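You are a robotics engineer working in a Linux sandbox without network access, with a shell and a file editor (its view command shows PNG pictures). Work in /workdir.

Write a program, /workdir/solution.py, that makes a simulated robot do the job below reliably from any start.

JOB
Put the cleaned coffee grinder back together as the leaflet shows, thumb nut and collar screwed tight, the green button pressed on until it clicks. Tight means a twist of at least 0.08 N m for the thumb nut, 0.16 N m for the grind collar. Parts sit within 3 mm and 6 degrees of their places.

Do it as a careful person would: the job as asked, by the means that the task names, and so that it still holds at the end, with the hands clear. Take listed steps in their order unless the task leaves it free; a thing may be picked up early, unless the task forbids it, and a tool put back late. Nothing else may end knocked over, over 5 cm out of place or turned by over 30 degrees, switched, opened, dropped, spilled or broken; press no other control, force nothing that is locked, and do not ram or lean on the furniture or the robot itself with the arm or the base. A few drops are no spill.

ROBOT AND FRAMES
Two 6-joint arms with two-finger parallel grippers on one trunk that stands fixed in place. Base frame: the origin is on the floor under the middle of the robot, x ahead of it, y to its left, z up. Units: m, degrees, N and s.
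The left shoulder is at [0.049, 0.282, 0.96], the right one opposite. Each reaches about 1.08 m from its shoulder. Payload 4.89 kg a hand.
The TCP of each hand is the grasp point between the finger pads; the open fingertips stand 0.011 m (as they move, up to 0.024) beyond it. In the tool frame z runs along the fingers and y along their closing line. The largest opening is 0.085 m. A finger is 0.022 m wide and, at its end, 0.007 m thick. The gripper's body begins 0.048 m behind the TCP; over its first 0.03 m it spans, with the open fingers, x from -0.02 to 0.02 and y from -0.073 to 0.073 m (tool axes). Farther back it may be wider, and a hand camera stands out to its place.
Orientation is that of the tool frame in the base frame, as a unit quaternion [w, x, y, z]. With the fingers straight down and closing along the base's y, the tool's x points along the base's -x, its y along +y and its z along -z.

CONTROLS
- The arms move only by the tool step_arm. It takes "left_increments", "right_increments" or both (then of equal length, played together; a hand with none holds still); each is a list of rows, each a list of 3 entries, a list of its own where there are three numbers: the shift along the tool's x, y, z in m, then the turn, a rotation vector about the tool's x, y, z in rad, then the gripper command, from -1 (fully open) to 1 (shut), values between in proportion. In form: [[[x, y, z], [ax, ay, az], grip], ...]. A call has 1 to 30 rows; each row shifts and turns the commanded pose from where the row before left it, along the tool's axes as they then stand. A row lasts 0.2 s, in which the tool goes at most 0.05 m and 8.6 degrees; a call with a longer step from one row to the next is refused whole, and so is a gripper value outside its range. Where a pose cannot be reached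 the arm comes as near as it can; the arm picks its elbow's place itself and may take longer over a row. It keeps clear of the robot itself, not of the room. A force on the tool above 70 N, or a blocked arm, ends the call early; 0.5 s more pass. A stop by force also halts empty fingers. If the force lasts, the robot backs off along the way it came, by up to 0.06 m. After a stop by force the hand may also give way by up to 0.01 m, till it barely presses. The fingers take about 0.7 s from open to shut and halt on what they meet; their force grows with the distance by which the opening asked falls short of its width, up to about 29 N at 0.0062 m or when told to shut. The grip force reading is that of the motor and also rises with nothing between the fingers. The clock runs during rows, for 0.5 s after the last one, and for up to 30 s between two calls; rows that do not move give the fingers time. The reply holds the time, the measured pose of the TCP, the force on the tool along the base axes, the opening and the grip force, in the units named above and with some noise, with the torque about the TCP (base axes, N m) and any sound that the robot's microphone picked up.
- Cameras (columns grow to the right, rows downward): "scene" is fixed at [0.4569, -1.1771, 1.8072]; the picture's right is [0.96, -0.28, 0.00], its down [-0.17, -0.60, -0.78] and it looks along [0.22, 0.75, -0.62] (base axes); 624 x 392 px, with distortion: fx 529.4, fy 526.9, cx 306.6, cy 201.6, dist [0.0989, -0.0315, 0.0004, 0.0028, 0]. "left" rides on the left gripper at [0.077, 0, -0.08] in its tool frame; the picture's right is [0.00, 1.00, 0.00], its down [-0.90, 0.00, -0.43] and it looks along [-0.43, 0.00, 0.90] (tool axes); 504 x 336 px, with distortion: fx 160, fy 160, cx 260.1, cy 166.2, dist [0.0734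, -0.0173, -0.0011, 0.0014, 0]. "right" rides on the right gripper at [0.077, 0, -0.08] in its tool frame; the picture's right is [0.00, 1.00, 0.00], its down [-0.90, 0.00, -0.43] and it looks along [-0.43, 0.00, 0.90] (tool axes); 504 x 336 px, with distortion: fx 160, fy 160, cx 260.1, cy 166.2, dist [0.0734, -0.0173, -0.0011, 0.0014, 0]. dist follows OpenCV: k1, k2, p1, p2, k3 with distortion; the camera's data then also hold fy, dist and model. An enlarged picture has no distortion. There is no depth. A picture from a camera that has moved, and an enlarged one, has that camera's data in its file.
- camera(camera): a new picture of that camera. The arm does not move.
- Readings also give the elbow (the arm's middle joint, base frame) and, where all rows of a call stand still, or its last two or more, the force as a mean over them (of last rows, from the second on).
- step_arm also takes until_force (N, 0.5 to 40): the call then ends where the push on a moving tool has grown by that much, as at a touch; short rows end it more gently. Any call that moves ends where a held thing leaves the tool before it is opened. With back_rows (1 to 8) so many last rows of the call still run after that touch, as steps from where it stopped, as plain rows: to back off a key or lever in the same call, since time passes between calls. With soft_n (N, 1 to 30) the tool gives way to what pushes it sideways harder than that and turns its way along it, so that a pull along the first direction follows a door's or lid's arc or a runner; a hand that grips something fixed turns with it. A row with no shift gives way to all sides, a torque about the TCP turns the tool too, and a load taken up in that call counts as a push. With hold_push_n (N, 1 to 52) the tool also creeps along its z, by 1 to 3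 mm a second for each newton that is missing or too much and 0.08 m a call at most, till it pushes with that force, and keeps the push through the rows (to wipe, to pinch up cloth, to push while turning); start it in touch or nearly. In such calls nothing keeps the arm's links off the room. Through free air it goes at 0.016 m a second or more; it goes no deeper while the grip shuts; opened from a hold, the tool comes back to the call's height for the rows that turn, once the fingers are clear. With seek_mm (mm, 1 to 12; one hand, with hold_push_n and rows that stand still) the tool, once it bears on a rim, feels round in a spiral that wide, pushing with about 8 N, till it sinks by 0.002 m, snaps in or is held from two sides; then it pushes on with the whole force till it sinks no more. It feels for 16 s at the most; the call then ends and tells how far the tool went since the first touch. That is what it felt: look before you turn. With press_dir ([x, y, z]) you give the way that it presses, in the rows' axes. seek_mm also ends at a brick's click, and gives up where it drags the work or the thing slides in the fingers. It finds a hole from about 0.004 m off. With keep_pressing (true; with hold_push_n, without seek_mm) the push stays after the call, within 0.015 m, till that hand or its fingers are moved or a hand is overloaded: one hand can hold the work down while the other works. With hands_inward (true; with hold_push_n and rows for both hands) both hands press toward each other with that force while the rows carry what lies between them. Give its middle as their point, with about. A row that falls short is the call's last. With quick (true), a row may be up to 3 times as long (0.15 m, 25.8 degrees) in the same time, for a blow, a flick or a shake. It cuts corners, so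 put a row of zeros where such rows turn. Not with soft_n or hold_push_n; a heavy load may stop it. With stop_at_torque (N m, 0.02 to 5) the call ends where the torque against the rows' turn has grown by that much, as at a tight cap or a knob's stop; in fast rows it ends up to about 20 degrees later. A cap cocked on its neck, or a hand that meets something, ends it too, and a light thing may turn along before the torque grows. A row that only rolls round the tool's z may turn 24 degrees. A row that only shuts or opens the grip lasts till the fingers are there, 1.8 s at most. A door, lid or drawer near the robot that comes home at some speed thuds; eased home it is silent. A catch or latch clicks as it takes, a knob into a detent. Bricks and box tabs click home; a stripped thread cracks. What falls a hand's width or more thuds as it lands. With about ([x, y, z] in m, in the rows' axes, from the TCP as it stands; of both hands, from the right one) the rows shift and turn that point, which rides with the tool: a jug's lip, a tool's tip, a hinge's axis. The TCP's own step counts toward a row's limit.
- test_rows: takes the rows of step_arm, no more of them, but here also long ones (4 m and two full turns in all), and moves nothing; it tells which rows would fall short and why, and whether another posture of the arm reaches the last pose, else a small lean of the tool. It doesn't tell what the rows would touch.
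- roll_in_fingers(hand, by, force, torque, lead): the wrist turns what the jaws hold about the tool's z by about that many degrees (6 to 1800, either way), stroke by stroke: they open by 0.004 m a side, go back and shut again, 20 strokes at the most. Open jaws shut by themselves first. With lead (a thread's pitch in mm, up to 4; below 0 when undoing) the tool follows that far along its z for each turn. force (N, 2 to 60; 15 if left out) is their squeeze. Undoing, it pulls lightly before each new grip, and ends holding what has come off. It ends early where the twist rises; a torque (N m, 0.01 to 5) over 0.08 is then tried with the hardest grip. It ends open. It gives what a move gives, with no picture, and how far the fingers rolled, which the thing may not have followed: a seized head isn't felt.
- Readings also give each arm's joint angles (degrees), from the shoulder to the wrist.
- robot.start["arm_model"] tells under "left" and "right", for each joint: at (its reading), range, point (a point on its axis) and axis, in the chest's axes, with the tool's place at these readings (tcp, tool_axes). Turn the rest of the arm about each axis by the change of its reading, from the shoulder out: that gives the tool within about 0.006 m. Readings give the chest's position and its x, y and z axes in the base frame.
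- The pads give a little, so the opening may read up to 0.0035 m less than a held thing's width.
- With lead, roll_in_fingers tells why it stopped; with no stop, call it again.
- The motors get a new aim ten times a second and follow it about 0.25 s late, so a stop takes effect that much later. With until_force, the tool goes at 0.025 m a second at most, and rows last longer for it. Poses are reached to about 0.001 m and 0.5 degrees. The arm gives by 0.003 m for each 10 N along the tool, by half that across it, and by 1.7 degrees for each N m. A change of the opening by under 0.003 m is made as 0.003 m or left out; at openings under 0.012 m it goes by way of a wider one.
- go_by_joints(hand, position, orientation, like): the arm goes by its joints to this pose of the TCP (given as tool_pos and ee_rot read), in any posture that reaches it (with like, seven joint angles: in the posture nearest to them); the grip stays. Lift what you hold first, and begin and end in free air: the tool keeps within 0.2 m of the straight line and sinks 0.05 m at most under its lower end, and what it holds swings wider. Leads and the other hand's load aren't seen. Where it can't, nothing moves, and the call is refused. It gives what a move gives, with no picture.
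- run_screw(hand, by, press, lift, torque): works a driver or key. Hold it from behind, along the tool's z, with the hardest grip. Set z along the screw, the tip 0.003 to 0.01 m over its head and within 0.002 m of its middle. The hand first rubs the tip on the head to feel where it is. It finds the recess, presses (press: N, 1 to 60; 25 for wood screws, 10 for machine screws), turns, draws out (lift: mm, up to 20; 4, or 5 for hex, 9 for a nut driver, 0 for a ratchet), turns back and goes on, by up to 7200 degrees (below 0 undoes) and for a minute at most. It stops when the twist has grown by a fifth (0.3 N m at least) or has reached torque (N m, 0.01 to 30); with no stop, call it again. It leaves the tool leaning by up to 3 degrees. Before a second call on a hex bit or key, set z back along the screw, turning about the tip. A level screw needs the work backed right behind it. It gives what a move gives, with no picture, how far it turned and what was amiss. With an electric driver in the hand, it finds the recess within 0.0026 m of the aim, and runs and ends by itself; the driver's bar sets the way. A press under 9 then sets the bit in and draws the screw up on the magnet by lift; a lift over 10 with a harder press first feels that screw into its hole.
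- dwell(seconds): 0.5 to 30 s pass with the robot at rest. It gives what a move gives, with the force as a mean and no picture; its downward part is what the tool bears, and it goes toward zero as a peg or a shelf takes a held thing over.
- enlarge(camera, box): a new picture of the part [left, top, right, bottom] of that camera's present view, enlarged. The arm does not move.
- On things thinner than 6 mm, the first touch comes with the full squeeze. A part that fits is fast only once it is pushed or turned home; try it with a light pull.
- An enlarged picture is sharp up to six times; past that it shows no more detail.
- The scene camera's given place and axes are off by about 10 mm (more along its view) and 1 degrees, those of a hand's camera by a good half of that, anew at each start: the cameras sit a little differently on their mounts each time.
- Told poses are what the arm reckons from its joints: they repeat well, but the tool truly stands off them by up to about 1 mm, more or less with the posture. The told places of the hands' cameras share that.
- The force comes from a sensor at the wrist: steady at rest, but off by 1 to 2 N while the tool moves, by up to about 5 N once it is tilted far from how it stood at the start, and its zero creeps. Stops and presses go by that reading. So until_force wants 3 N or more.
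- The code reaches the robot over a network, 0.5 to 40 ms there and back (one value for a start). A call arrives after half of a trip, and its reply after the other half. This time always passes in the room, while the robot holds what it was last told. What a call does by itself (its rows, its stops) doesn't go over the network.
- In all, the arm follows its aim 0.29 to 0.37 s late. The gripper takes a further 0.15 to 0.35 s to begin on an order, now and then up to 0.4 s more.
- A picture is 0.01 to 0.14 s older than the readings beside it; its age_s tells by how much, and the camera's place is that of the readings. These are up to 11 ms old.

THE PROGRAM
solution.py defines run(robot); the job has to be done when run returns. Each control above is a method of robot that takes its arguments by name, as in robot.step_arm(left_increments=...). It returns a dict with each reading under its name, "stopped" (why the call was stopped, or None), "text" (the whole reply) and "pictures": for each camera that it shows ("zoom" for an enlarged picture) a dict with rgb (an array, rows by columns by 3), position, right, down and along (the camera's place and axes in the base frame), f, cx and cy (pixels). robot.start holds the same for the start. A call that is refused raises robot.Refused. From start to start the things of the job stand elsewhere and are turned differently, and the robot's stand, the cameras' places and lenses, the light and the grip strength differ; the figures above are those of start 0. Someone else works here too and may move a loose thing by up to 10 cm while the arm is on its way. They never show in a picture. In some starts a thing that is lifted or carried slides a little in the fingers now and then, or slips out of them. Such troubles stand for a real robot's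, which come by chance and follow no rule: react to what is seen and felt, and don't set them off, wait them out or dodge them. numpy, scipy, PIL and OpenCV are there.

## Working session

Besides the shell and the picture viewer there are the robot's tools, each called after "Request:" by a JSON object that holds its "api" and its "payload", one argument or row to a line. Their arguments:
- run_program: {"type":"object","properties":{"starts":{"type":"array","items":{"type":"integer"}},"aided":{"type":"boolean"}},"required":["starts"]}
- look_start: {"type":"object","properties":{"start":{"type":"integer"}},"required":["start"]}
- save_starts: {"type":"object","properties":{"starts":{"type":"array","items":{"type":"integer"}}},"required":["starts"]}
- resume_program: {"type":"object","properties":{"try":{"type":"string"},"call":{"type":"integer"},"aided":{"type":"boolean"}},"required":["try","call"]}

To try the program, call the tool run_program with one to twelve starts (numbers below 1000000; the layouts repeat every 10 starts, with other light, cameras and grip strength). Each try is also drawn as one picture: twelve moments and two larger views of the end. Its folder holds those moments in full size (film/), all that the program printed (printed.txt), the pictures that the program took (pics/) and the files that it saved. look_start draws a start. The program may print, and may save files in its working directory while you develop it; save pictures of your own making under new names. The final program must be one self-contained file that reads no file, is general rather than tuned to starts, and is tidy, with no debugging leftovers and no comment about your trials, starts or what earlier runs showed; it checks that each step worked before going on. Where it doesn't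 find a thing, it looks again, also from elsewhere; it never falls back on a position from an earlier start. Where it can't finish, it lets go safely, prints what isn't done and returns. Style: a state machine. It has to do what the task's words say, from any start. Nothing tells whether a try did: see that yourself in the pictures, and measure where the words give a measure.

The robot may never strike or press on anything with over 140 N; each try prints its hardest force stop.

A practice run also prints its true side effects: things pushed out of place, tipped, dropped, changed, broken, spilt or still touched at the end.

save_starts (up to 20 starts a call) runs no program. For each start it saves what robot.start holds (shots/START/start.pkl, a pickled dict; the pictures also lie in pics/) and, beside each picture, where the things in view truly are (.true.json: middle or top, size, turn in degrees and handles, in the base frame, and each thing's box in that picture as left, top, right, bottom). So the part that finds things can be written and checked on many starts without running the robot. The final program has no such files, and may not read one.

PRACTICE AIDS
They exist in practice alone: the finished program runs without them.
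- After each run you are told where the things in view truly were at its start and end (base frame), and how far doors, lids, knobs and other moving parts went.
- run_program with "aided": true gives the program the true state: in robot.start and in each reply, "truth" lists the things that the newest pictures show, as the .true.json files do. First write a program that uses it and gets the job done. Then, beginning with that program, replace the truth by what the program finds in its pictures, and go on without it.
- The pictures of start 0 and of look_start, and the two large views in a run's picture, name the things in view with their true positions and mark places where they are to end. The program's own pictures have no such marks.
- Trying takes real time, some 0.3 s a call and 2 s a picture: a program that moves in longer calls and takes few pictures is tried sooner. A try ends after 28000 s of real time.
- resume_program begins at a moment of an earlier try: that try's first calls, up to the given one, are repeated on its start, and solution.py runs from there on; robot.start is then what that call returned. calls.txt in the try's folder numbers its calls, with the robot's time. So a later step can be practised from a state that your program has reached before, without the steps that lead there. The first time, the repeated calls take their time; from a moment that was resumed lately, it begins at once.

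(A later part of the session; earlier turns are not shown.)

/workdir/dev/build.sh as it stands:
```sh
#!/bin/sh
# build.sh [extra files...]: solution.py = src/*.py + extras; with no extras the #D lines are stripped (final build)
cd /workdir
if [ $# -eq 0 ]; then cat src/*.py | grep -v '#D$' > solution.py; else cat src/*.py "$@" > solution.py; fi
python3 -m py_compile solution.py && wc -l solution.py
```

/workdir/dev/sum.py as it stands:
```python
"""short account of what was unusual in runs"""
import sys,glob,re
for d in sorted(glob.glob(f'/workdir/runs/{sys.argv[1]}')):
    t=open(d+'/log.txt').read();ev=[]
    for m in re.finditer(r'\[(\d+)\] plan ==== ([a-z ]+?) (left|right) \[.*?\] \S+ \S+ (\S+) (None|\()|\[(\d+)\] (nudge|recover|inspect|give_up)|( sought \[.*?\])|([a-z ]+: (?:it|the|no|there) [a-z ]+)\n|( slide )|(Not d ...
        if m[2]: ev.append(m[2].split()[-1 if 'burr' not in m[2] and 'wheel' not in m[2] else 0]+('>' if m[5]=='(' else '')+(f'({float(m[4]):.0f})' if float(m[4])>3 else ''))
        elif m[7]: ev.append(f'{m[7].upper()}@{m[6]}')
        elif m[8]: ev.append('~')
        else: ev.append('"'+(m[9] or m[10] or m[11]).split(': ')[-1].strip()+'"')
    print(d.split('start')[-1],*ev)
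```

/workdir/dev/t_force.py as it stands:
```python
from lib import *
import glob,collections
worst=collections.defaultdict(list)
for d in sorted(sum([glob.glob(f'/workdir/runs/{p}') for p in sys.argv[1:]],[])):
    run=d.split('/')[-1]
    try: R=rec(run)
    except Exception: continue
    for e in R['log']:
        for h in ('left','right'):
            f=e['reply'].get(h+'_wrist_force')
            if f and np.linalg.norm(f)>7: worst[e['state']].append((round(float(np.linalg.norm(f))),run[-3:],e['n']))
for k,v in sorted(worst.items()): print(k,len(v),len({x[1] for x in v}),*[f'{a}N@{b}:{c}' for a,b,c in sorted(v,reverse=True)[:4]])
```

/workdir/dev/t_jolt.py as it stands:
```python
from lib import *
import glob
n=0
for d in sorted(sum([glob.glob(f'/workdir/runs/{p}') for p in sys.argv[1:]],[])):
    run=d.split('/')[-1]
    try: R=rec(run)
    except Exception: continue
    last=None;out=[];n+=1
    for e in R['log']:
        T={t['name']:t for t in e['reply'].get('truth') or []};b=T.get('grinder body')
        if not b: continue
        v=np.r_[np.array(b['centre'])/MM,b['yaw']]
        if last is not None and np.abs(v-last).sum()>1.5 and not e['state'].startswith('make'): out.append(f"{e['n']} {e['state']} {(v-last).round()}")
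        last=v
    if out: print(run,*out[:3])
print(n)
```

```bash
cd /workdir && dev/build.sh dev/rec.py && cat dev/rec.py
```

```text
2282 solution.py


# ================= dev recorder (not in the final program)
import pickle as _pk, base64 as _b64, zlib as _zl, traceback as _tb, dataclasses as _dc, enum as _en, time as _tm
np.set_printoptions(precision=2, suppress=True, linewidth=170)
_NAMES = {'green button': 'start button'}
class _Rec:
    def __init__(s, robot):
        s._r = robot; s.start = robot.start; s.Refused = robot.Refused; s.n = 0; s.log = []; s.truth = {}; s.state = ''; s.t = 0
        for t in robot.start.get('truth', []): s.truth[t['name']] = t
    def __getattr__(s, name):
        f = getattr(s._r, name)
        def call(**k):
            o = f(**k); s.n += 1; s.t = o.get('time_s', s.t)
            for t in o.get('truth') or []: s.truth[t['name']] = t
            e = {a: b for a, b in o.items() if a != 'pictures'}
            for p in (o.get('pictures') or {}).values(): s.pic = e['pic'] = dict(p, rgb=cv2.imencode('.png', p['rgb'])[1])
            s.log.append(dict(n=s.n, call=name, args=k, reply=e, state=s.state))
            if o['stopped']: print(f'   [{s.n}] stop:', o['stopped'].split(';')[0].replace('the force on the tool changed by as much as was asked','touch').replace('stopped in ','')[:200])
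            for l in o['text'].split('\n'):
                if name not in ('enlarge', 'camera') and l and ('short' in l or not l.startswith(('every row', 'left', 'right', 'time_s', 'chest', 'stopped in', 'stops so far'))): print(f'   [{s.n}] >>', l[:300])
            return o
        return call
def _dump(o):
    if isinstance(o, Part): return ('#P', o.name)
    if isinstance(o, Arm): return ('#A', o.side)
    if isinstance(o, _Rec): return ('#R',)
    if isinstance(o, _en.Enum): return ('#E', o.name)
    if type(o).__name__ in globals() and hasattr(o, '__dict__') and not isinstance(o, dict): return ('#O', type(o).__name__, _dump(vars(o)))
    if isinstance(o, dict): return ('#D', type(o), [(_dump(a), _dump(b)) for a, b in o.items()])
    if isinstance(o, (list, set, tuple)): return ('#L', type(o), [_dump(a) for a in o])
    return o
def _load(o, job):
    if isinstance(o, tuple) and o and isinstance(o[0], str) and o[0][:1] == '#':
        if o[0] == '#P': return [p for p in LEAFLET_ORDER if p.name == o[1]][0]
        if o[0] == '#A': return job.arms[o[1] == 'right']
        if o[0] == '#R': return job.robot
        if o[0] == '#E': return State[o[1]]
        if o[0] == '#D': return o[1]({_load(a, job): _load(b, job) for a, b in o[2]})
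        if o[0] == '#L': return o[1](_load(a, job) for a in o[2])
        x = Room() if o[1] == 'Room' else object.__new__(globals()[o[1]]); vars(x).update(_load(o[2], job)); return x
    return o
_RESUME = None
_STOP = None
_HOOK = None
def true_thing(job): return job.robot.truth.get(_NAMES.get(job.part.name, job.part.name), {})
def truth_of(job, part):
    t = job.robot.truth.get(_NAMES.get(part.name, part.name)); b = job.robot.truth.get('grinder body')
    if not t or not b: return ''
    R = turn('z', b['yaw'] - 90); G = Frame(np.r_[b['centre'][:2], .822] - .04 * R[:, 0], R)
    return f"truth xy {G.into(t['centre'])[:2] / MM} z {(np.array(t['foot_top_z']) - .822) / MM} tilt {t['tilt']} yaw {wrap(t['yaw'] - b['yaw']):.0f} body {b['centre'][:2]} {b['yaw']}"
def run(robot):
    global print
    import builtins, functools; logf = open('log.txt', 'w'); print = functools.partial(builtins.print, file=logf, flush=True)
    rec = _Rec(robot); saves = []; views = []
    state = None
    if _RESUME:
        start, state, data, arms, rec.n = _pk.loads(_zl.decompress(_b64.b64decode(_RESUME)))
        rec.start = start
    job = Assembly(rec)
    if _RESUME:
        vars(job).update(_load(data, job))
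        for arm, a in zip(job.arms, arms): vars(arm).update(_load(a, job))
    look, lih = Arm.look, Arm.look_in_hand
    def looking(arm, *a, f=look, **k):
        v = f(arm, *a, **k); cam = v.camera if f is look else arm.pose @ arm.mount
        views.append(dict(n=rec.n, pic=rec.pic, state=rec.state, side=arm.side, cam=(cam.p, cam.R), hand=f is lih, mount=(arm.mount.p, arm.mount.R), opening=arm.opening,
                          truth=dict(rec.truth), job=_dump({a: b for a, b in vars(job).items() if not callable(b)})))
        return v
    Arm.look = looking; Arm.look_in_hand = lambda arm, *a: looking(arm, *a, f=lih)
    init = View.__init__
    def wrapped(name, f):
        def g():
            part = job.part.name if job.part else ''
            rec.state = f'{name}:{part}'
            saves.append((name, part, _dump({a: b for a, b in vars(job).items() if not callable(b)}),
                          [_dump({a: b for a, b in vars(arm).items() if a != 'lens' and b is not rec.start}) for arm in job.arms], rec.n))
            if _STOP and _STOP(name, part): return None
            print(f'[{rec.n}] {name}', end=' ')
            out = f()
            if name in ('check',): print('   ', truth_of(job, job.part))
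            return out
        return g
    names = [s.name.lower() for s in State] if 'State' in globals() else 'survey plan approach grasp carry align seat release'.split()
    for name in names:
        if hasattr(job, name): setattr(job, name, wrapped(name, getattr(job, name)))
    try:
        if _HOOK: _HOOK(job)
        elif state: job.run(State[state.upper()] if 'State' in globals() else state)
        else: job.run()
    except Exception as e: _tb.print_exc(file=logf); builtins.print('EXC', rec.state, repr(e))
    finally:
        Arm.look = look; Arm.look_in_hand = lih
        start = {k: v for k, v in rec.start.items() if k != 'truth'}
        start['pictures'] = {k: dict(v, rgb=np.zeros_like(v['rgb'])) for k, v in start['pictures'].items()}
        _pk.dump(dict(start=start, saves=saves, log=rec.log, views=views), open('rec.pkl', 'wb'))
        builtins.print('last', rec.state, 'calls', rec.n, 'time', rec.t, 'cpu', round(_tm.process_time()))
```

Request:
{"api": "run_program", "payload": {
  "starts": [160,161,162,163,164,165,166,167,168,169,175,178],
  "aided": true
}}

```text
start 160: the program ran to its end; ended at 814 s after 432 calls; force stops 0; side effects: none; picture: runs/068_start160/film.png
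truly, at the start (base frame, m): grinder body middle [0.762, -0.008, 0.917], turned 81.0 degrees; paddle wheel middle [0.906, 0.119, 0.828], turned 94.0 degrees; cone burr middle [0.662, 0.183, 0.831], turned -159.0 degrees; ring burr middle [0.879, 0.443, 0.835], turned 49.0 degrees; gasket middle [0.847, 0.344, 0.827], turned -137.0 degrees; bean hopper middle [0.751, -0.294, 0.864], turned 88.0 degrees; finger guard middle [0.908, 0.214, 0.849], turned 73.0 degrees; hopper lid middle [0.81, -0.542, 0.836], turned -64.0 degrees; grounds cup middle [0.968, 0.05, 0.857], turned -6.0 degrees; thumb nut middle [0.837, -0.399, 0.829], turned 148.0 degrees; grind collar middle [0.7, 0.387, 0.847], turned -159.0 degrees; start button middle [0.758, 0.159, 0.829], turned 58.0 degrees
truly, at the end (base frame, m): grinder body middle [0.762, -0.008, 0.917], turned 81.0 degrees; paddle wheel middle [0.723, -0.001, 0.978], turned 99.0 degrees; cone burr middle [0.723, -0.001, 0.993], turned -164.0 degrees; ring burr middle [0.724, -0.002, 0.993], turned 80.0 degrees; gasket middle [0.723, -0.001, 1.006], turned -137.0 degrees; bean hopper middle [0.723, -0.002, 1.054], turned 85.0 degrees; finger guard middle [0.724, -0.001, 1.046], turned 71.0 degrees; hopper lid middle [0.725, -0.002, 1.104], turned -21.0 degrees; grounds cup middle [0.809, -0.014, 0.871], turned 32.0 degrees; grind collar middle [0.723, -0.001, 0.997], turned -158.0 degrees; start button middle [0.851, 0.031, 0.844], turned 57.0 degrees
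truly, parts that move: top plan drawer slides from 0 (shut) to 306 (open) mm: 0 at the start, 0 to 0 on the way, 0 at the end; top workshop drawer slides from 0 (shut) to 306 (open) mm: 0 at the start, 0 to 0 on the way, 0 at the end; third plan drawer slides from 0 (shut) to 306 (open) mm: 0 at the start, 0 to 0 on the way, 0 at the end; third workshop drawer slides from 0 (shut) to 306 (open) mm: 0 at the start, 0 to 0 on the way, 0 at the end; top guest drawer slides from 0 (shut) to 306 (open) mm: 0 at the start, 0 to 0 on the way, 0 at the end; third guest drawer slides from 0 (shut) to 306 (open) mm: 0 at the start, 0 to 0 on the way, 0 at the end; top spare drawer slides from 0 (shut) to 306 (open) mm: 0 at the start, 0 to 0 on the way, 0 at the end
last finish:hopper lid calls 432 time 814.1 cpu 70

start 161: the program ran to its end; ended at 879 s after 453 calls; force stops 0; side effects: none; picture: runs/068_start161/film.png
truly, at the start (base frame, m): grinder body middle [0.789, -0.058, 0.917], turned -92.0 degrees; paddle wheel middle [0.82, 0.122, 0.828], turned -105.0 degrees; cone burr middle [0.684, 0.214, 0.831], turned 55.0 degrees; ring burr middle [0.743, 0.421, 0.835], turned 85.0 degrees; gasket middle [0.901, 0.197, 0.827], turned -33.0 degrees; bean hopper middle [0.732, -0.256, 0.864], turned 176.0 degrees; finger guard middle [0.996, 0.195, 0.849], turned 63.0 degrees; hopper lid middle [0.705, -0.476, 0.836], turned 166.0 degrees; grounds cup middle [0.964, 0.103, 0.857], turned -73.0 degrees; thumb nut middle [0.765, -0.368, 0.829], turned 34.0 degrees; grind collar middle [0.77, 0.287, 0.847], turned -44.0 degrees; start button middle [0.863, 0.321, 0.829], turned -4.0 degrees
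truly, at the end (base frame, m): grinder body middle [0.789, -0.058, 0.917], turned -92.0 degrees; paddle wheel middle [0.829, -0.06, 0.978], turned -86.0 degrees; cone burr middle [0.829, -0.06, 0.993], turned 53.0 degrees; ring burr middle [0.829, -0.06, 0.993], turned 88.0 degrees; gasket middle [0.829, -0.06, 1.006], turned -40.0 degrees; bean hopper middle [0.829, -0.06, 1.054], turned 175.0 degrees; finger guard middle [0.83, -0.06, 1.046], turned 68.0 degrees; hopper lid middle [0.83, -0.06, 1.104], turned 164.0 degrees; grounds cup middle [0.744, -0.057, 0.871], turned -75.0 degrees; grind collar middle [0.829, -0.06, 0.997], turned -43.0 degrees; start button middle [0.706, -0.107, 0.844], turned -6.0 degrees
truly, parts that move: top workshop drawer slides from 0 (shut) to 306 (open) mm: 0 at the start, 0 to 0 on the way, 0 at the end; top plan drawer slides from 0 (shut) to 306 (open) mm: 0 at the start, 0 to 0 on the way, 0 at the end; third workshop drawer slides from 0 (shut) to 306 (open) mm: 0 at the start, 0 to 0 on the way, 0 at the end; top guest drawer slides from 0 (shut) to 306 (open) mm: 0 at the start, 0 to 0 on the way, 0 at the end; third plan drawer slides from 0 (shut) to 306 (open) mm: 0 at the start, 0 to 0 on the way, 0 at the end; third guest drawer slides from 0 (shut) to 306 (open) mm: 0 at the start, 0 to 0 on the way, 0 at the end; top spare drawer slides from 0 (shut) to 306 (open) mm: 0 at the start, 0 to 0 on the way, 0 at the end
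last finish:hopper lid calls 453 time 879.3 cpu 61

start 162: the program ran to its end; ended at 1012 s after 492 calls; force stops 0; side effects: none; picture: runs/068_start162/film.png
truly, at the start (base frame, m): grinder body middle [0.82, -0.048, 0.917], turned -95.0 degrees; paddle wheel middle [0.73, 0.1, 0.828], turned 35.0 degrees; cone burr middle [0.805, 0.068, 0.831], turned -111.0 degrees; ring burr middle [0.876, 0.087, 0.835], turned -9.0 degrees; gasket middle [0.994, 0.011, 0.827], turned -77.0 degrees; bean hopper middle [0.711, -0.205, 0.864], turned -74.0 degrees; finger guard middle [0.746, 0.324, 0.849], turned -161.0 degrees; hopper lid middle [0.642, -0.528, 0.836], turned 164.0 degrees; grounds cup middle [1.001, 0.223, 0.857], turned -166.0 degrees; thumb nut middle [0.753, -0.358, 0.829], turned 104.0 degrees; grind collar middle [0.825, 0.235, 0.847], turned 112.0 degrees; start button middle [0.901, 0.177, 0.829], turned 84.0 degrees
truly, at the end (base frame, m): grinder body middle [0.82, -0.048, 0.917], turned -95.0 degrees; paddle wheel middle [0.86, -0.052, 0.978], turned 32.0 degrees; cone burr middle [0.86, -0.052, 0.993], turned -108.0 degrees; ring burr middle [0.86, -0.052, 0.993], turned 86.0 degrees; gasket middle [0.86, -0.052, 1.006], turned -72.0 degrees; bean hopper middle [0.859, -0.052, 1.054], turned -69.0 degrees; finger guard middle [0.86, -0.052, 1.046], turned -129.0 degrees; hopper lid middle [0.86, -0.052, 1.104], turned 165.0 degrees; grounds cup middle [0.774, -0.045, 0.871], turned -171.0 degrees; thumb nut middle [0.86, -0.052, 1.009], turned 109.0 degrees; grind collar middle [0.86, -0.052, 0.997], turned 119.0 degrees; start button middle [0.735, -0.093, 0.844], turned 87.0 degrees
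truly, parts that move: top workshop drawer slides from 0 (shut) to 306 (open) mm: 0 at the start, 0 to 0 on the way, 0 at the end; top plan drawer slides from 0 (shut) to 306 (open) mm: 0 at the start, 0 to 0 on the way, 0 at the end; third workshop drawer slides from 0 (shut) to 306 (open) mm: 0 at the start, 0 to 0 on the way, 0 at the end; third plan drawer slides from 0 (shut) to 306 (open) mm: 0 at the start, 0 to 0 on the way, 0 at the end; top guest drawer slides from 0 (shut) to 306 (open) mm: 0 at the start, 0 to 0 on the way, 0 at the end; third guest drawer slides from 0 (shut) to 306 (open) mm: 0 at the start, 0 to 0 on the way, 0 at the end
last finish:hopper lid calls 492 time 1012.3 cpu 78

start 163: the program ran to its end; ended at 828 s after 415 calls; force stops 0; side effects: none; picture: runs/068_start163/film.png
truly, at the start (base frame, m): grinder body middle [0.736, -0.103, 0.917], turned -98.0 degrees; paddle wheel middle [0.943, -0.124, 0.828], turned -55.0 degrees; cone burr middle [0.801, 0.029, 0.831], turned -63.0 degrees; ring burr middle [0.92, 0.197, 0.835], turned 102.0 degrees; gasket middle [0.771, 0.264, 0.827], turned -87.0 degrees; bean hopper middle [0.674, -0.278, 0.864], turned -85.0 degrees; finger guard middle [0.936, 0.083, 0.849], turned 27.0 degrees; hopper lid middle [0.62, -0.617, 0.836], turned 76.0 degrees; grounds cup middle [0.905, 0.333, 0.857], turned -126.0 degrees; thumb nut middle [0.626, -0.383, 0.829], turned 29.0 degrees; grind collar middle [0.652, 0.098, 0.847], turned -73.0 degrees; start button middle [0.728, 0.167, 0.829], turned 28.0 degrees
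truly, at the end (base frame, m): grinder body middle [0.736, -0.103, 0.917], turned -98.0 degrees; paddle wheel middle [0.775, -0.108, 0.978], turned -54.0 degrees; cone burr middle [0.775, -0.108, 0.993], turned -64.0 degrees; ring burr middle [0.775, -0.108, 0.993], turned 84.0 degrees; gasket middle [0.776, -0.108, 1.006], turned -93.0 degrees; bean hopper middle [0.776, -0.108, 1.054], turned -83.0 degrees; finger guard middle [0.776, -0.109, 1.046], turned 27.0 degrees; hopper lid middle [0.776, -0.109, 1.104], turned 121.0 degrees; grounds cup middle [0.69, -0.097, 0.871], turned -140.0 degrees; grind collar middle [0.775, -0.108, 0.997], turned -71.0 degrees; start button middle [0.648, -0.143, 0.844], turned 28.0 degrees
truly, parts that move: top workshop drawer slides from 0 (shut) to 306 (open) mm: 0 at the start, 0 to 0 on the way, 0 at the end; top plan drawer slides from 0 (shut) to 306 (open) mm: 0 at the start, 0 to 0 on the way, 0 at the end; third workshop drawer slides from 0 (shut) to 306 (open) mm: 0 at the start, 0 to 0 on the way, 0 at the end; third plan drawer slides from 0 (shut) to 306 (open) mm: 0 at the start, 0 to 0 on the way, 0 at the end; top guest drawer slides from 0 (shut) to 306 (open) mm: 0 at the start, 0 to 0 on the way, 0 at the end; third guest drawer slides from 0 (shut) to 306 (open) mm: 0 at the start, 0 to 0 on the way, 0 at the end; top spare drawer slides from 0 (shut) to 306 (open) mm: 0 at the start, 0 to 0 on the way, 0 at the end
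last finish:hopper lid calls 415 time 827.6 cpu 65

start 164: the program ran to its end; ended at 740 s after 407 calls; force stops 0; side effects: none; picture: runs/068_start164/film.png
truly, at the start (base frame, m): grinder body middle [0.793, 0.203, 0.917], turned -82.0 degrees; paddle wheel middle [0.98, 0.251, 0.828], turned 77.0 degrees; cone burr middle [0.732, 0.579, 0.831], turned -163.0 degrees; ring burr middle [0.598, 0.583, 0.835], turned -4.0 degrees; gasket middle [0.637, 0.33, 0.827], turned -74.0 degrees; bean hopper middle [0.736, 0.014, 0.864], turned -65.0 degrees; finger guard middle [0.733, 0.345, 0.849], turned 144.0 degrees; hopper lid middle [0.77, -0.127, 0.836], turned -72.0 degrees; grounds cup middle [0.683, 0.436, 0.857], turned -57.0 degrees; thumb nut middle [0.861, -0.207, 0.829], turned -106.0 degrees; grind collar middle [0.848, 0.365, 0.847], turned 49.0 degrees; start button middle [0.776, 0.495, 0.829], turned 120.0 degrees
truly, at the end (base frame, m): grinder body middle [0.793, 0.203, 0.917], turned -82.0 degrees; paddle wheel middle [0.832, 0.208, 0.978], turned 82.0 degrees; cone burr middle [0.832, 0.209, 0.993], turned -165.0 degrees; ring burr middle [0.832, 0.208, 0.993], turned -82.0 degrees; gasket middle [0.832, 0.208, 1.006], turned -75.0 degrees; bean hopper middle [0.832, 0.209, 1.054], turned -63.0 degrees; finger guard middle [0.832, 0.209, 1.046], turned 145.0 degrees; hopper lid middle [0.832, 0.209, 1.104], turned -71.0 degrees; grounds cup middle [0.748, 0.196, 0.871], turned -72.0 degrees; thumb nut middle [0.833, 0.208, 1.009], turned -105.0 degrees; grind collar middle [0.833, 0.208, 0.997], turned 54.0 degrees; start button middle [0.72, 0.14, 0.844], turned 121.0 degrees
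truly, parts that move: top workshop drawer slides from 0 (shut) to 306 (open) mm: 0 at the start, 0 to 0 on the way, 0 at the end; top plan drawer slides from 0 (shut) to 306 (open) mm: 0 at the start, 0 to 0 on the way, 0 at the end; third workshop drawer slides from 0 (shut) to 306 (open) mm: 0 at the start, 0 to 0 on the way, 0 at the end; third plan drawer slides from 0 (shut) to 306 (open) mm: 0 at the start, 0 to 0 on the way, 0 at the end; top guest drawer slides from 0 (shut) to 306 (open) mm: 0 at the start, 0 to 0 on the way, 0 at the end; third guest drawer slides from 0 (shut) to 306 (open) mm: 0 at the start, 0 to 0 on the way, 0 at the end; top spare drawer slides from 0 (shut) to 306 (open) mm: 0 at the start, 0 to 0 on the way, 0 at the end
last finish:hopper lid calls 407 time 740.0 cpu 47

start 165: the program ran to its end; ended at 960 s after 532 calls; force stops 0; side effects: none; picture: runs/068_start165/film.png
truly, at the start (base frame, m): grinder body middle [0.795, -0.243, 0.917], turned 82.0 degrees; paddle wheel middle [0.843, 0.034, 0.828], turned 123.0 degrees; cone burr middle [0.806, 0.219, 0.831], turned 40.0 degrees; ring burr middle [0.823, -0.085, 0.835], turned 165.0 degrees; gasket middle [1.014, -0.002, 0.827], turned -164.0 degrees; bean hopper middle [0.677, -0.461, 0.864], turned 69.0 degrees; finger guard middle [0.727, 0.148, 0.849], turned 75.0 degrees; hopper lid middle [0.627, -0.636, 0.836], turned 177.0 degrees; grounds cup middle [0.907, -0.099, 0.857], turned 96.0 degrees; thumb nut middle [0.662, -0.198, 0.829], turned -79.0 degrees; grind collar middle [0.984, 0.194, 0.847], turned -129.0 degrees; start button middle [0.846, -0.033, 0.829], turned -164.0 degrees
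truly, at the end (base frame, m): grinder body middle [0.795, -0.243, 0.917], turned 82.0 degrees; paddle wheel middle [0.756, -0.237, 0.978], turned 126.0 degrees; cone burr middle [0.756, -0.238, 0.993], turned 46.0 degrees; ring burr middle [0.755, -0.237, 0.993], turned 82.0 degrees; gasket middle [0.755, -0.237, 1.006], turned -148.0 degrees; bean hopper middle [0.756, -0.238, 1.054], turned 70.0 degrees; finger guard middle [0.756, -0.237, 1.046], turned 76.0 degrees; hopper lid middle [0.756, -0.237, 1.104], turned 176.0 degrees; grounds cup middle [0.841, -0.248, 0.871], turned -121.0 degrees; thumb nut middle [0.756, -0.237, 1.009], turned -79.0 degrees; grind collar middle [0.756, -0.237, 0.997], turned -127.0 degrees; start button middle [0.883, -0.202, 0.844], turned -118.0 degrees
truly, parts that move: top plan drawer slides from 0 (shut) to 306 (open) mm: 0 at the start, 0 to 0 on the way, 0 at the end; top workshop drawer slides from 0 (shut) to 306 (open) mm: 0 at the start, 0 to 0 on the way, 0 at the end; third plan drawer slides from 0 (shut) to 306 (open) mm: 0 at the start, 0 to 0 on the way, 0 at the end; third workshop drawer slides from 0 (shut) to 306 (open) mm: 0 at the start, 0 to 0 on the way, 0 at the end; top guest drawer slides from 0 (shut) to 306 (open) mm: 0 at the start, 0 to 0 on the way, 0 at the end; third guest drawer slides from 0 (shut) to 306 (open) mm: 0 at the start, 0 to 0 on the way, 0 at the end; top spare drawer slides from 0 (shut) to 306 (open) mm: 0 at the start, 0 to 0 on the way, 0 at the end
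last finish:hopper lid calls 532 time 959.9 cpu 93

start 166: the program ran to its end; ended at 973 s after 524 calls; force stops 0; side effects: none; picture: runs/068_start166/film.png
truly, at the start (base frame, m): grinder body middle [0.797, 0.066, 0.917], turned -66.0 degrees; paddle wheel middle [0.969, 0.019, 0.828], turned 29.0 degrees; cone burr middle [0.967, 0.297, 0.831], turned 85.0 degrees; ring burr middle [0.741, 0.369, 0.835], turned 162.0 degrees; gasket middle [0.827, 0.416, 0.827], turned 29.0 degrees; bean hopper middle [0.735, -0.186, 0.864], turned -103.0 degrees; finger guard middle [0.916, 0.439, 0.849], turned -167.0 degrees; hopper lid middle [0.772, -0.511, 0.836], turned -72.0 degrees; grounds cup middle [0.849, 0.29, 0.857], turned 43.0 degrees; thumb nut middle [0.67, -0.088, 0.829], turned -66.0 degrees; grind collar middle [0.968, 0.15, 0.847], turned 94.0 degrees; start button middle [0.647, 0.012, 0.829], turned -134.0 degrees
truly, at the end (base frame, m): grinder body middle [0.781, 0.077, 0.917], turned -64.0 degrees; paddle wheel middle [0.816, 0.095, 0.978], turned 27.0 degrees; cone burr middle [0.817, 0.095, 0.993], turned 86.0 degrees; ring burr middle [0.816, 0.095, 0.993], turned 115.0 degrees; gasket middle [0.817, 0.095, 1.006], turned 24.0 degrees; bean hopper middle [0.817, 0.095, 1.054], turned -100.0 degrees; finger guard middle [0.817, 0.094, 1.046], turned -164.0 degrees; hopper lid middle [0.817, 0.095, 1.104], turned -76.0 degrees; grounds cup middle [0.74, 0.056, 0.871], turned 39.0 degrees; thumb nut middle [0.817, 0.095, 1.009], turned -69.0 degrees; grind collar middle [0.817, 0.095, 0.997], turned 93.0 degrees; start button middle [0.731, -0.006, 0.844], turned -137.0 degrees
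truly, parts that move: top plan drawer slides from 0 (shut) to 306 (open) mm: 0 at the start, 0 to 0 on the way, 0 at the end; third plan drawer slides from 0 (shut) to 306 (open) mm: 0 at the start, 0 to 0 on the way, 0 at the end; top guest drawer slides from 0 (shut) to 306 (open) mm: 0 at the start, 0 to 0 on the way, 0 at the end; top workshop drawer slides from 0 (shut) to 306 (open) mm: 0 at the start, 0 to 0 on the way, 0 at the end; third workshop drawer slides from 0 (shut) to 306 (open) mm: 0 at the start, 0 to 0 on the way, 0 at the end; top spare drawer slides from 0 (shut) to 306 (open) mm: 0 at the start, 0 to 0 on the way, 0 at the end; third guest drawer slides from 0 (shut) to 306 (open) mm: 0 at the start, 0 to 0 on the way, 0 at the end
last finish:hopper lid calls 524 time 972.6 cpu 88

start 167: the program ran to its end; ended at 1110 s after 602 calls; force stops 0; side effects: none; picture: runs/068_start167/film.png
truly, at the start (base frame, m): grinder body middle [0.818, -0.096, 0.917], turned -81.0 degrees; paddle wheel middle [0.744, 0.237, 0.828], turned -22.0 degrees; cone burr middle [0.714, 0.014, 0.831], turned 72.0 degrees; ring burr middle [0.78, 0.114, 0.835], turned -18.0 degrees; gasket middle [1.005, 0.001, 0.827], turned 114.0 degrees; bean hopper middle [0.758, -0.268, 0.864], turned -18.0 degrees; finger guard middle [0.902, 0.345, 0.849], turned -34.0 degrees; hopper lid middle [0.836, -0.596, 0.836], turned -16.0 degrees; grounds cup middle [0.959, 0.13, 0.857], turned 103.0 degrees; thumb nut middle [0.819, -0.395, 0.829], turned -174.0 degrees; grind collar middle [0.749, 0.347, 0.847], turned -131.0 degrees; start button middle [0.719, 0.167, 0.829], turned 24.0 degrees
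truly, at the end (base frame, m): grinder body middle [0.818, -0.096, 0.917], turned -81.0 degrees; bean hopper middle [0.857, -0.089, 1.054], turned -15.0 degrees; finger guard middle [0.858, -0.089, 1.046], turned -39.0 degrees; hopper lid middle [0.856, -0.089, 1.104], turned -18.0 degrees; grounds cup middle [0.773, -0.103, 0.871], turned 92.0 degrees; grind collar middle [0.857, -0.089, 0.997], turned -125.0 degrees; start button middle [0.747, -0.16, 0.844], turned 25.0 degrees
truly, parts that move: top workshop drawer slides from 0 (shut) to 306 (open) mm: 0 at the start, 0 to 0 on the way, 0 at the end; top plan drawer slides from 0 (shut) to 306 (open) mm: 0 at the start, 0 to 0 on the way, 0 at the end; third workshop drawer slides from 0 (shut) to 306 (open) mm: 0 at the start, 0 to 0 on the way, 0 at the end; third plan drawer slides from 0 (shut) to 306 (open) mm: 0 at the start, 0 to 0 on the way, 0 at the end; top guest drawer slides from 0 (shut) to 306 (open) mm: 0 at the start, 0 to 0 on the way, 0 at the end; third guest drawer slides from 0 (shut) to 306 (open) mm: 0 at the start, 0 to 0 on the way, 0 at the end; top spare drawer slides from 0 (shut) to 306 (open) mm: 0 at the start, 0 to 0 on the way, 0 at the end
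last finish:hopper lid calls 602 time 1109.5 cpu 102

start 168: the program ran to its end; ended at 970 s after 568 calls; force stops 0; side effects: none; picture: runs/068_start168/film.png
truly, at the start (base frame, m): grinder body middle [0.809, 0.144, 0.917], turned 96.0 degrees; paddle wheel middle [0.74, 0.367, 0.828], turned 87.0 degrees; cone burr middle [0.718, 0.494, 0.831], turned -156.0 degrees; ring burr middle [0.859, 0.337, 0.835], turned 136.0 degrees; gasket middle [0.809, 0.595, 0.827], turned 151.0 degrees; bean hopper middle [0.765, -0.041, 0.864], turned -73.0 degrees; finger guard middle [0.756, 0.274, 0.849], turned -124.0 degrees; hopper lid middle [0.752, -0.259, 0.836], turned 72.0 degrees; grounds cup middle [1.018, 0.26, 0.857], turned 5.0 degrees; thumb nut middle [0.775, -0.144, 0.829], turned -30.0 degrees; grind collar middle [0.803, 0.48, 0.847], turned -19.0 degrees; start button middle [0.952, 0.391, 0.829], turned -126.0 degrees
truly, at the end (base frame, m): grinder body middle [0.809, 0.144, 0.917], turned 96.0 degrees; paddle wheel middle [0.769, 0.14, 0.978], turned 88.0 degrees; cone burr middle [0.77, 0.14, 0.993], turned -161.0 degrees; ring burr middle [0.77, 0.139, 0.993], turned 96.0 degrees; gasket middle [0.77, 0.139, 1.006], turned 147.0 degrees; bean hopper middle [0.77, 0.14, 1.054], turned -75.0 degrees; finger guard middle [0.77, 0.14, 1.046], turned -126.0 degrees; hopper lid middle [0.77, 0.14, 1.104], turned 67.0 degrees; grounds cup middle [0.854, 0.149, 0.871], turned -39.0 degrees; grind collar middle [0.77, 0.14, 0.997], turned -11.0 degrees; start button middle [0.884, 0.204, 0.844], turned -165.0 degrees
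truly, parts that move: top workshop drawer slides from 0 (shut) to 306 (open) mm: 0 at the start, 0 to 0 on the way, 0 at the end; top plan drawer slides from 0 (shut) to 306 (open) mm: 0 at the start, 0 to 0 on the way, 0 at the end; third workshop drawer slides from 0 (shut) to 306 (open) mm: 0 at the start, 0 to 0 on the way, 0 at the end; third plan drawer slides from 0 (shut) to 306 (open) mm: 0 at the start, 0 to 0 on the way, 0 at the end; top spare drawer slides from 0 (shut) to 306 (open) mm: 0 at the start, 0 to 0 on the way, 0 at the end; third spare drawer slides from 0 (shut) to 306 (open) mm: 0 at the start, 0 to 0 on the way, 0 at the end; top service drawer slides from 0 (shut) to 264 (open) mm: 0 at the start, 0 to 0 on the way, 0 at the end; top guest drawer slides from 0 (shut) to 306 (open) mm: 0 at the start, 0 to 0 on the way, 0 at the end
last finish:hopper lid calls 568 time 969.7 cpu 107

start 169: the program ran to its end; ended at 1092 s after 581 calls; force stops 0; side effects: none; picture: runs/068_start169/film.png
truly, at the start (base frame, m): grinder body middle [0.864, 0.03, 0.917], turned 59.0 degrees; paddle wheel middle [0.645, 0.296, 0.828], turned -55.0 degrees; cone burr middle [0.717, 0.486, 0.831], turned -46.0 degrees; ring burr middle [0.726, 0.236, 0.835], turned 75.0 degrees; gasket middle [0.851, 0.297, 0.827], turned 149.0 degrees; bean hopper middle [0.703, -0.193, 0.864], turned 165.0 degrees; finger guard middle [0.802, 0.373, 0.849], turned 90.0 degrees; hopper lid middle [0.698, -0.476, 0.836], turned -121.0 degrees; grounds cup middle [0.867, 0.196, 0.857], turned 35.0 degrees; thumb nut middle [0.683, -0.318, 0.829], turned -105.0 degrees; grind collar middle [0.956, 0.346, 0.847], turned 174.0 degrees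; start button middle [0.661, 0.105, 0.829], turned 74.0 degrees
truly, at the end (base frame, m): grinder body middle [0.814, 0.067, 0.917], turned 36.0 degrees; paddle wheel middle [0.79, 0.099, 0.978], turned -54.0 degrees; cone burr middle [0.79, 0.1, 0.993], turned -47.0 degrees; ring burr middle [0.791, 0.099, 0.993], turned 37.0 degrees; gasket middle [0.79, 0.099, 1.006], turned 151.0 degrees; bean hopper middle [0.791, 0.099, 1.054], turned 165.0 degrees; finger guard middle [0.791, 0.1, 1.046], turned 92.0 degrees; hopper lid middle [0.792, 0.099, 1.104], turned -77.0 degrees; grounds cup middle [0.842, 0.031, 0.871], turned 23.0 degrees; grind collar middle [0.79, 0.099, 0.997], turned 175.0 degrees; start button middle [0.904, 0.032, 0.844], turned 65.0 degrees
truly, parts that move: top plan drawer slides from 0 (shut) to 306 (open) mm: 0 at the start, 0 to 0 on the way, 0 at the end; third plan drawer slides from 0 (shut) to 306 (open) mm: 0 at the start, 0 to 0 on the way, 0 at the end; top workshop drawer slides from 0 (shut) to 306 (open) mm: 0 at the start, 0 to 0 on the way, 0 at the end; top guest drawer slides from 0 (shut) to 306 (open) mm: 0 at the start, 0 to 0 on the way, 0 at the end; third workshop drawer slides from 0 (shut) to 306 (open) mm: 0 at the start, 0 to 0 on the way, 0 at the end; third guest drawer slides from 0 (shut) to 306 (open) mm: 0 at the start, 0 to 0 on the way, 0 at the end; top spare drawer slides from 0 (shut) to 306 (open) mm: 0 at the start, 0 to 0 on the way, 0 at the end
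last finish:hopper lid calls 581 time 1092.3 cpu 113

start 175: the program ran to its end; ended at 947 s after 500 calls; force stops 0; side effects: none; picture: runs/068_start175/film.png
truly, at the start (base frame, m): grinder body middle [0.795, -0.243, 0.917], turned 82.0 degrees; paddle wheel middle [0.843, 0.034, 0.828], turned 123.0 degrees; cone burr middle [0.806, 0.219, 0.831], turned 40.0 degrees; ring burr middle [0.823, -0.085, 0.835], turned 165.0 degrees; gasket middle [1.014, -0.002, 0.827], turned -164.0 degrees; bean hopper middle [0.677, -0.461, 0.864], turned 69.0 degrees; finger guard middle [0.727, 0.148, 0.849], turned 75.0 degrees; hopper lid middle [0.627, -0.636, 0.836], turned 177.0 degrees; grounds cup middle [0.907, -0.099, 0.857], turned 96.0 degrees; thumb nut middle [0.662, -0.198, 0.829], turned -79.0 degrees; grind collar middle [0.984, 0.194, 0.847], turned -129.0 degrees; start button middle [0.846, -0.033, 0.829], turned -164.0 degrees
truly, at the end (base frame, m): grinder body middle [0.795, -0.243, 0.917], turned 82.0 degrees; paddle wheel middle [0.756, -0.238, 0.978], turned 126.0 degrees; cone burr middle [0.756, -0.237, 0.993], turned 40.0 degrees; ring burr middle [0.756, -0.238, 0.993], turned 84.0 degrees; gasket middle [0.756, -0.238, 1.006], turned 176.0 degrees; bean hopper middle [0.755, -0.238, 1.054], turned 68.0 degrees; finger guard middle [0.755, -0.238, 1.046], turned 75.0 degrees; hopper lid middle [0.756, -0.238, 1.104], turned 175.0 degrees; grounds cup middle [0.841, -0.249, 0.871], turned -121.0 degrees; thumb nut middle [0.756, -0.237, 1.009], turned -94.0 degrees; grind collar middle [0.756, -0.237, 0.997], turned -128.0 degrees; start button middle [0.883, -0.202, 0.844], turned -119.0 degrees
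truly, parts that move: top plan drawer slides from 0 (shut) to 306 (open) mm: 0 at the start, 0 to 0 on the way, 0 at the end; top workshop drawer slides from 0 (shut) to 306 (open) mm: 0 at the start, 0 to 0 on the way, 0 at the end; third plan drawer slides from 0 (shut) to 306 (open) mm: 0 at the start, 0 to 0 on the way, 0 at the end; third workshop drawer slides from 0 (shut) to 306 (open) mm: 0 at the start, 0 to 0 on the way, 0 at the end; top guest drawer slides from 0 (shut) to 306 (open) mm: 0 at the start, 0 to 0 on the way, 0 at the end; third guest drawer slides from 0 (shut) to 306 (open) mm: 0 at the start, 0 to 0 on the way, 0 at the end; top spare drawer slides from 0 (shut) to 306 (open) mm: 0 at the start, 0 to 0 on the way, 0 at the end
last finish:hopper lid calls 500 time 947.3 cpu 77

start 178: the program ran to its end; ended at 847 s after 431 calls; force stops 0; side effects: none; picture: runs/068_start178/film.png
truly, at the start (base frame, m): grinder body middle [0.809, 0.144, 0.917], turned 96.0 degrees; paddle wheel middle [0.74, 0.367, 0.828], turned 87.0 degrees; cone burr middle [0.718, 0.494, 0.831], turned -156.0 degrees; ring burr middle [0.859, 0.337, 0.835], turned 136.0 degrees; gasket middle [0.809, 0.595, 0.827], turned 151.0 degrees; bean hopper middle [0.765, -0.041, 0.864], turned -73.0 degrees; finger guard middle [0.756, 0.274, 0.849], turned -124.0 degrees; hopper lid middle [0.752, -0.259, 0.836], turned 72.0 degrees; grounds cup middle [1.018, 0.26, 0.857], turned 5.0 degrees; thumb nut middle [0.775, -0.144, 0.829], turned -30.0 degrees; grind collar middle [0.803, 0.48, 0.847], turned -19.0 degrees; start button middle [0.952, 0.391, 0.829], turned -126.0 degrees
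truly, at the end (base frame, m): grinder body middle [0.809, 0.144, 0.917], turned 96.0 degrees; paddle wheel middle [0.77, 0.14, 0.978], turned 79.0 degrees; cone burr middle [0.77, 0.14, 0.993], turned -159.0 degrees; ring burr middle [0.77, 0.14, 0.993], turned 96.0 degrees; gasket middle [0.77, 0.14, 1.006], turned 147.0 degrees; bean hopper middle [0.77, 0.14, 1.054], turned -75.0 degrees; finger guard middle [0.769, 0.14, 1.046], turned -125.0 degrees; hopper lid middle [0.77, 0.14, 1.104], turned 70.0 degrees; grounds cup middle [0.855, 0.149, 0.871], turned -69.0 degrees; grind collar middle [0.77, 0.14, 0.997], turned -20.0 degrees; start button middle [0.884, 0.204, 0.844], turned -165.0 degrees
truly, parts that move: top workshop drawer slides from 0 (shut) to 306 (open) mm: 0 at the start, 0 to 0 on the way, 0 at the end; top plan drawer slides from 0 (shut) to 306 (open) mm: 0 at the start, 0 to 0 on the way, 0 at the end; third workshop drawer slides from 0 (shut) to 306 (open) mm: 0 at the start, 0 to 0 on the way, 0 at the end; third plan drawer slides from 0 (shut) to 306 (open) mm: 0 at the start, 0 to 0 on the way, 0 at the end; top guest drawer slides from 0 (shut) to 306 (open) mm: 0 at the start, 0 to 0 on the way, 0 at the end; third guest drawer slides from 0 (shut) to 306 (open) mm: 0 at the start, 0 to 0 on the way, 0 at the end
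last finish:hopper lid calls 431 time 847.2 cpu 65
```

```bash
cd /workdir && python3 dev/sum.py '068_*' | cut -c1-260 | head -80; cd dev; python3 t_force.py '068_*' | cut -c1-200 | head -40; python3 t_jolt.py '068_*' | cut -c1-200 | head -30
```

```text
160 button cup(7) cup(5) paddle cone nut ring gasket collar hopper guard lid "put together"
161 button cup paddle cone nut ring gasket "the grinder is not where it was" NUDGE@291 collar hopper ~ guard>(7) guard lid "put together"
162 button cup paddle ~ cone nut INSPECT@139 nut ring gasket(4) collar ~ hopper guard>(6) guard lid "put together"
163 button cup paddle cone nut ring gasket "the grinder is not where it was" NUDGE@268 NUDGE@282 collar hopper guard(3) lid "put together"
164 button cup paddle cone nut ring gasket collar hopper guard lid "put together"
165 button cup "there is no free way for the arm" RECOVER@73 INSPECT@108 cup "the grinder is not where it was" RECOVER@132 INSPECT@168 cup paddle cone nut ring gasket(3) gasket collar hopper guard ~ lid "put together"
166 "slide" button cup paddle(5) paddle(4) ~ cone nut ring "it slipped out of the fingers" RECOVER@299 INSPECT@324 ring ring ring ~ gasket collar hopper guard lid INSPECT@493 lid "put together"
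167 button cup "it slipped out of the fingers" RECOVER@74 INSPECT@103 cup>(6) INSPECT@128 cup> INSPECT@150 cup paddle cone nut ring ~ gasket collar hopper guard>(6) guard ~ lid "it slipped out of the fingers" RECOVER@546 INSPECT@566 lid "put together"
168 button cup(6) "it slipped out of the fingers" RECOVER@69 INSPECT@97 cup(7) "the grinder is not where it was" RECOVER@119 INSPECT@155 INSPECT@177 INSPECT@196 cup>(6) cup paddle cone nut ring gasket collar hopper guard lid "put together"
169 "slide" button cup>(6) cup paddle cone ~ nut "it slipped out of the fingers" RECOVER@199 INSPECT@227 nut>(6) INSPECT@254 nut> INSPECT@282 nut ring gasket collar hopper guard ~ lid "put together"
175 button cup "there is no free way for the arm" RECOVER@72 INSPECT@107 cup paddle paddle cone nut ring gasket(3) NUDGE@364 collar hopper guard lid "put together"
178 button cup(6) paddle cone nut ring ring gasket collar hopper INSPECT@356 hopper guard lid "put together"
make_room: 4 2 14N@169:38 14N@166:37 13N@166:38 11N@169:37
press:green button 21 12 41N@161:58 30N@168:57 30N@161:57 29N@178:57
screw:grind collar 9 3 17N@175:406 13N@175:405 10N@175:409 10N@175:402
screw:thumb nut 2 2 7N@167:296 7N@162:240
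12
```

```bash
cd /workdir && for r in 068_start165 068_start175; do echo == $r; awk '/==== grounds cup/{f=1} /==== paddle/{f=0} f' runs/$r/log.txt | cut -c1-230 | head -60; done
```

```text
== 068_start165
[60] next_part [60] plan ==== grounds cup right [ 22.5 -10.    0. ] 55 10 1.59 None
[60] approach  seen grounds cup [ 0.82 -0.28] 0.67
[64] grasp  width 0.0545 36.2 [-0.1  -0.02  0.16] [0.53 0.27 1.18]
[67] carry [70] align  grinder [0.22 1.6  0.12] -0.86 0.51
 in hand [-0.26  0.09 -0.1 ] 0.0 0.72
grounds cup: there is no free way for the arm
[73] recover [74] carry [76] set_down  in hand [-0.08 -0.02  0.04] 0.0 0.67
   [79] stop: row 4 (right hand): touch
[81] next_part [81] survey grinder scores [np.float64(0.61), np.float64(0.58), np.float64(0.54), np.float64(0.47)] 0.66 [15.  2.  0.]
grinder [ 756.18 -238.28  821.61] -7.604713925926952
[90] search  seen finger guard [0.29 0.62] 0.98
 seen paddle wheel [ 0.17 -0.17] 0.88
 seen hopper lid [-0.31 -0.4 ] 0.87
 seen ring burr [-0.47  0.69] 0.94
 seen gasket [ 0.47 -0.14] 0.96
 seen grind collar [0.92 0.76] 0.84
 seen cone burr [ 0.29 -0.22] 0.85
 seen thumb nut [ 0.23 -0.27] 0.92
 seen grounds cup [0.45 0.1 ] 0.69
 seen bean hopper [0.22 0.  ] 0.97
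missing []
[108] next_part [108] inspect  lies grounds cup 0/0:1.87 180/0:1.25 90/162:0.75 90/-24:0.69 90/-24:0.69
 truly [ 0.38 -0.11 -0.39] 0
 lies grounds cup 0/0:2.04 180/0:1.17 90/-6:0.61 90/-18:0.61 90/159:0.50
 truly [ 0.18 -0.37 -0.39] 0
[118] plan ==== grounds cup right [165. -10.   0.] 55 10 1.68 None
[118] approach  seen grounds cup [0.23 0.19] 0.7
[124] grasp  width 0.0545 36.3 [-1.1  -0.05  1.28] [ 0.88 -0.56 -0.25]
[127] carry [130] align  grinder [ 2.27 -0.72 -0.18] 0.72 0.44
grounds cup: the grinder is not where it was
[132] recover [133] carry [136] set_down  in hand [-0.43  0.29 -0.4 ] 0.0 0.75
   [139] stop: row 4 (right hand): touch
[141] next_part [141] survey grinder scores [np.float64(0.62), np.float64(0.57), np.float64(0.55), np.float64(0.47)] 0.68 [15.  2.  0.]
grinder [ 755.83 -238.16  822.25] -7.723453128224044
[150] search  seen finger guard [0.47 0.6 ] 0.98
 seen paddle wheel [ 0.21 -0.06] 0.88
 seen hopper lid [-0.21 -0.41] 0.85
 seen gasket [ 0.78 -0.02] 0.95
 seen ring burr [-0.63  0.45] 0.93
 seen grind collar [ 0.95 -0.17] 0.82
 seen thumb nut [0.39 0.02] 0.9
 seen cone burr [ 0.33 -0.39] 0.83
 seen grounds cup [ 0.12 -0.02] 0.72
 seen bean hopper [0.25 0.33] 0.97
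missing []
[168] next_part [168] inspect  lies grounds cup 0/0:1.96 180/0:1.22 90/-17:0.74 90/75:0.73 90/-46:0.60
 truly [ 0.02 -0.52  0.25] 0
 lies grounds cup 0/0:2.08 180/0:1.11 90/-18:0.76 90/-16:0.60 90/161:0.51
 truly [-0.11 -0.56  0.25] 0
[178] plan ==== grounds cup right [ 7.5 10.   0. ] 55 -10 2.24 None
[178] approach  seen grounds cup [ 0.54 -0.02] 0.79
[184] grasp  width 0.0552 36.7 [-0.21  0.03  3.47] [ 0.28 -0.06  0.92]
[187] carry [190] align  grinder [ 0.42  0.53 -0.45] -0.07 0.97
 in hand [ 0.57 -0.21  0.13] 0.0 0.77
[195] slide_in    [197] stop: row 25 (right hand): touch
 in [-2.99 -0.2   2.92]
   [199] stop: row 7 (right hand): touch
 down [-0.05  0.36  0.52]
[199] release [201] check  sits [0.46 0.4  0.14] 0.0 0.98 True
    truth xy [86.25  1.45] z [14. 84.] tilt 0 yaw 157 body [0.795, -0.243] 82.0
== 068_start175
[59] next_part [59] plan ==== grounds cup right [ 22.5 -10.    0. ] 55 10 1.58 None
[59] approach  seen grounds cup [-0.54  0.22] 0.72
[63] grasp  width 0.0544 34.4 [-0.65  0.13 -0.14] [ 0.41 -0.42  0.81]
[66] carry [69] align  grinder [ 0.25  1.35 -0.38] -0.59 0.45
 in hand [-0.16 -0.48  1.32] 0.0 0.7
grounds cup: there is no free way for the arm
[72] recover [73] carry [75] set_down  in hand [-0.02 -0.    0.  ] 0.0 0.7
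   [78] stop: row 5 (right hand): touch
[80] next_part [80] survey grinder scores [np.float64(0.63), np.float64(0.58), np.float64(0.56), np.float64(0.47)] 0.66 [15.  2.  0.]
grinder [ 755.17 -238.06  822.47] -7.887373836871568
[89] search  seen finger guard [0.2  0.26] 1.0
 seen hopper lid [-0.33 -0.28] 0.85
 seen paddle wheel [0.4  0.34] 0.88
 seen ring burr [-0.52  0.43] 0.96
 seen gasket [ 0.53 -0.08] 0.95
 seen cone burr [ 0.16 -0.36] 0.89
 seen grind collar [0.98 0.43] 0.85
 seen grounds cup [0.47 0.06] 0.73
 seen thumb nut [0.16 0.51] 0.93
 seen bean hopper [0.31 0.45] 0.95
missing []
[107] next_part [107] inspect  lies grounds cup 0/0:1.88 180/0:1.29 90/18:0.74 90/18:0.74 90/162:0.59
 truly [-0.46 -0.79  0.47] 0
 lies grounds cup 0/0:2.01 180/0:1.15 90/-11:0.65 90/-18:0.57 90/162:0.51
 truly [-0.65 -0.94  0.47] 0
[117] plan ==== grounds cup right [165. -10.   0.] 55 10 1.59 None
[117] approach  seen grounds cup [-0.29 -0.21] 0.68
[123] grasp  width 0.0544 34.5 [0.3  0.2  0.78] [1.03 0.12 0.6 ]
[126] carry [129] align  grinder [ 2.6  -0.54 -0.42] 0.27 0.5
 in hand [ 0.49 -0.28  0.87] 0.0 0.68
[134] slide_in  in [-5.68  0.33  1.16]
   [138] stop: row 6 (right hand): touch
 down [-3.01  0.3  -1.04]
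[138] release [140] check  sits [-2.14 -0.21 -0.13] 0.0 0.7 True
    truth xy [86.39  0.46] z [14. 84.] tilt 0 yaw 157 body [0.795, -0.243] 82.0
```

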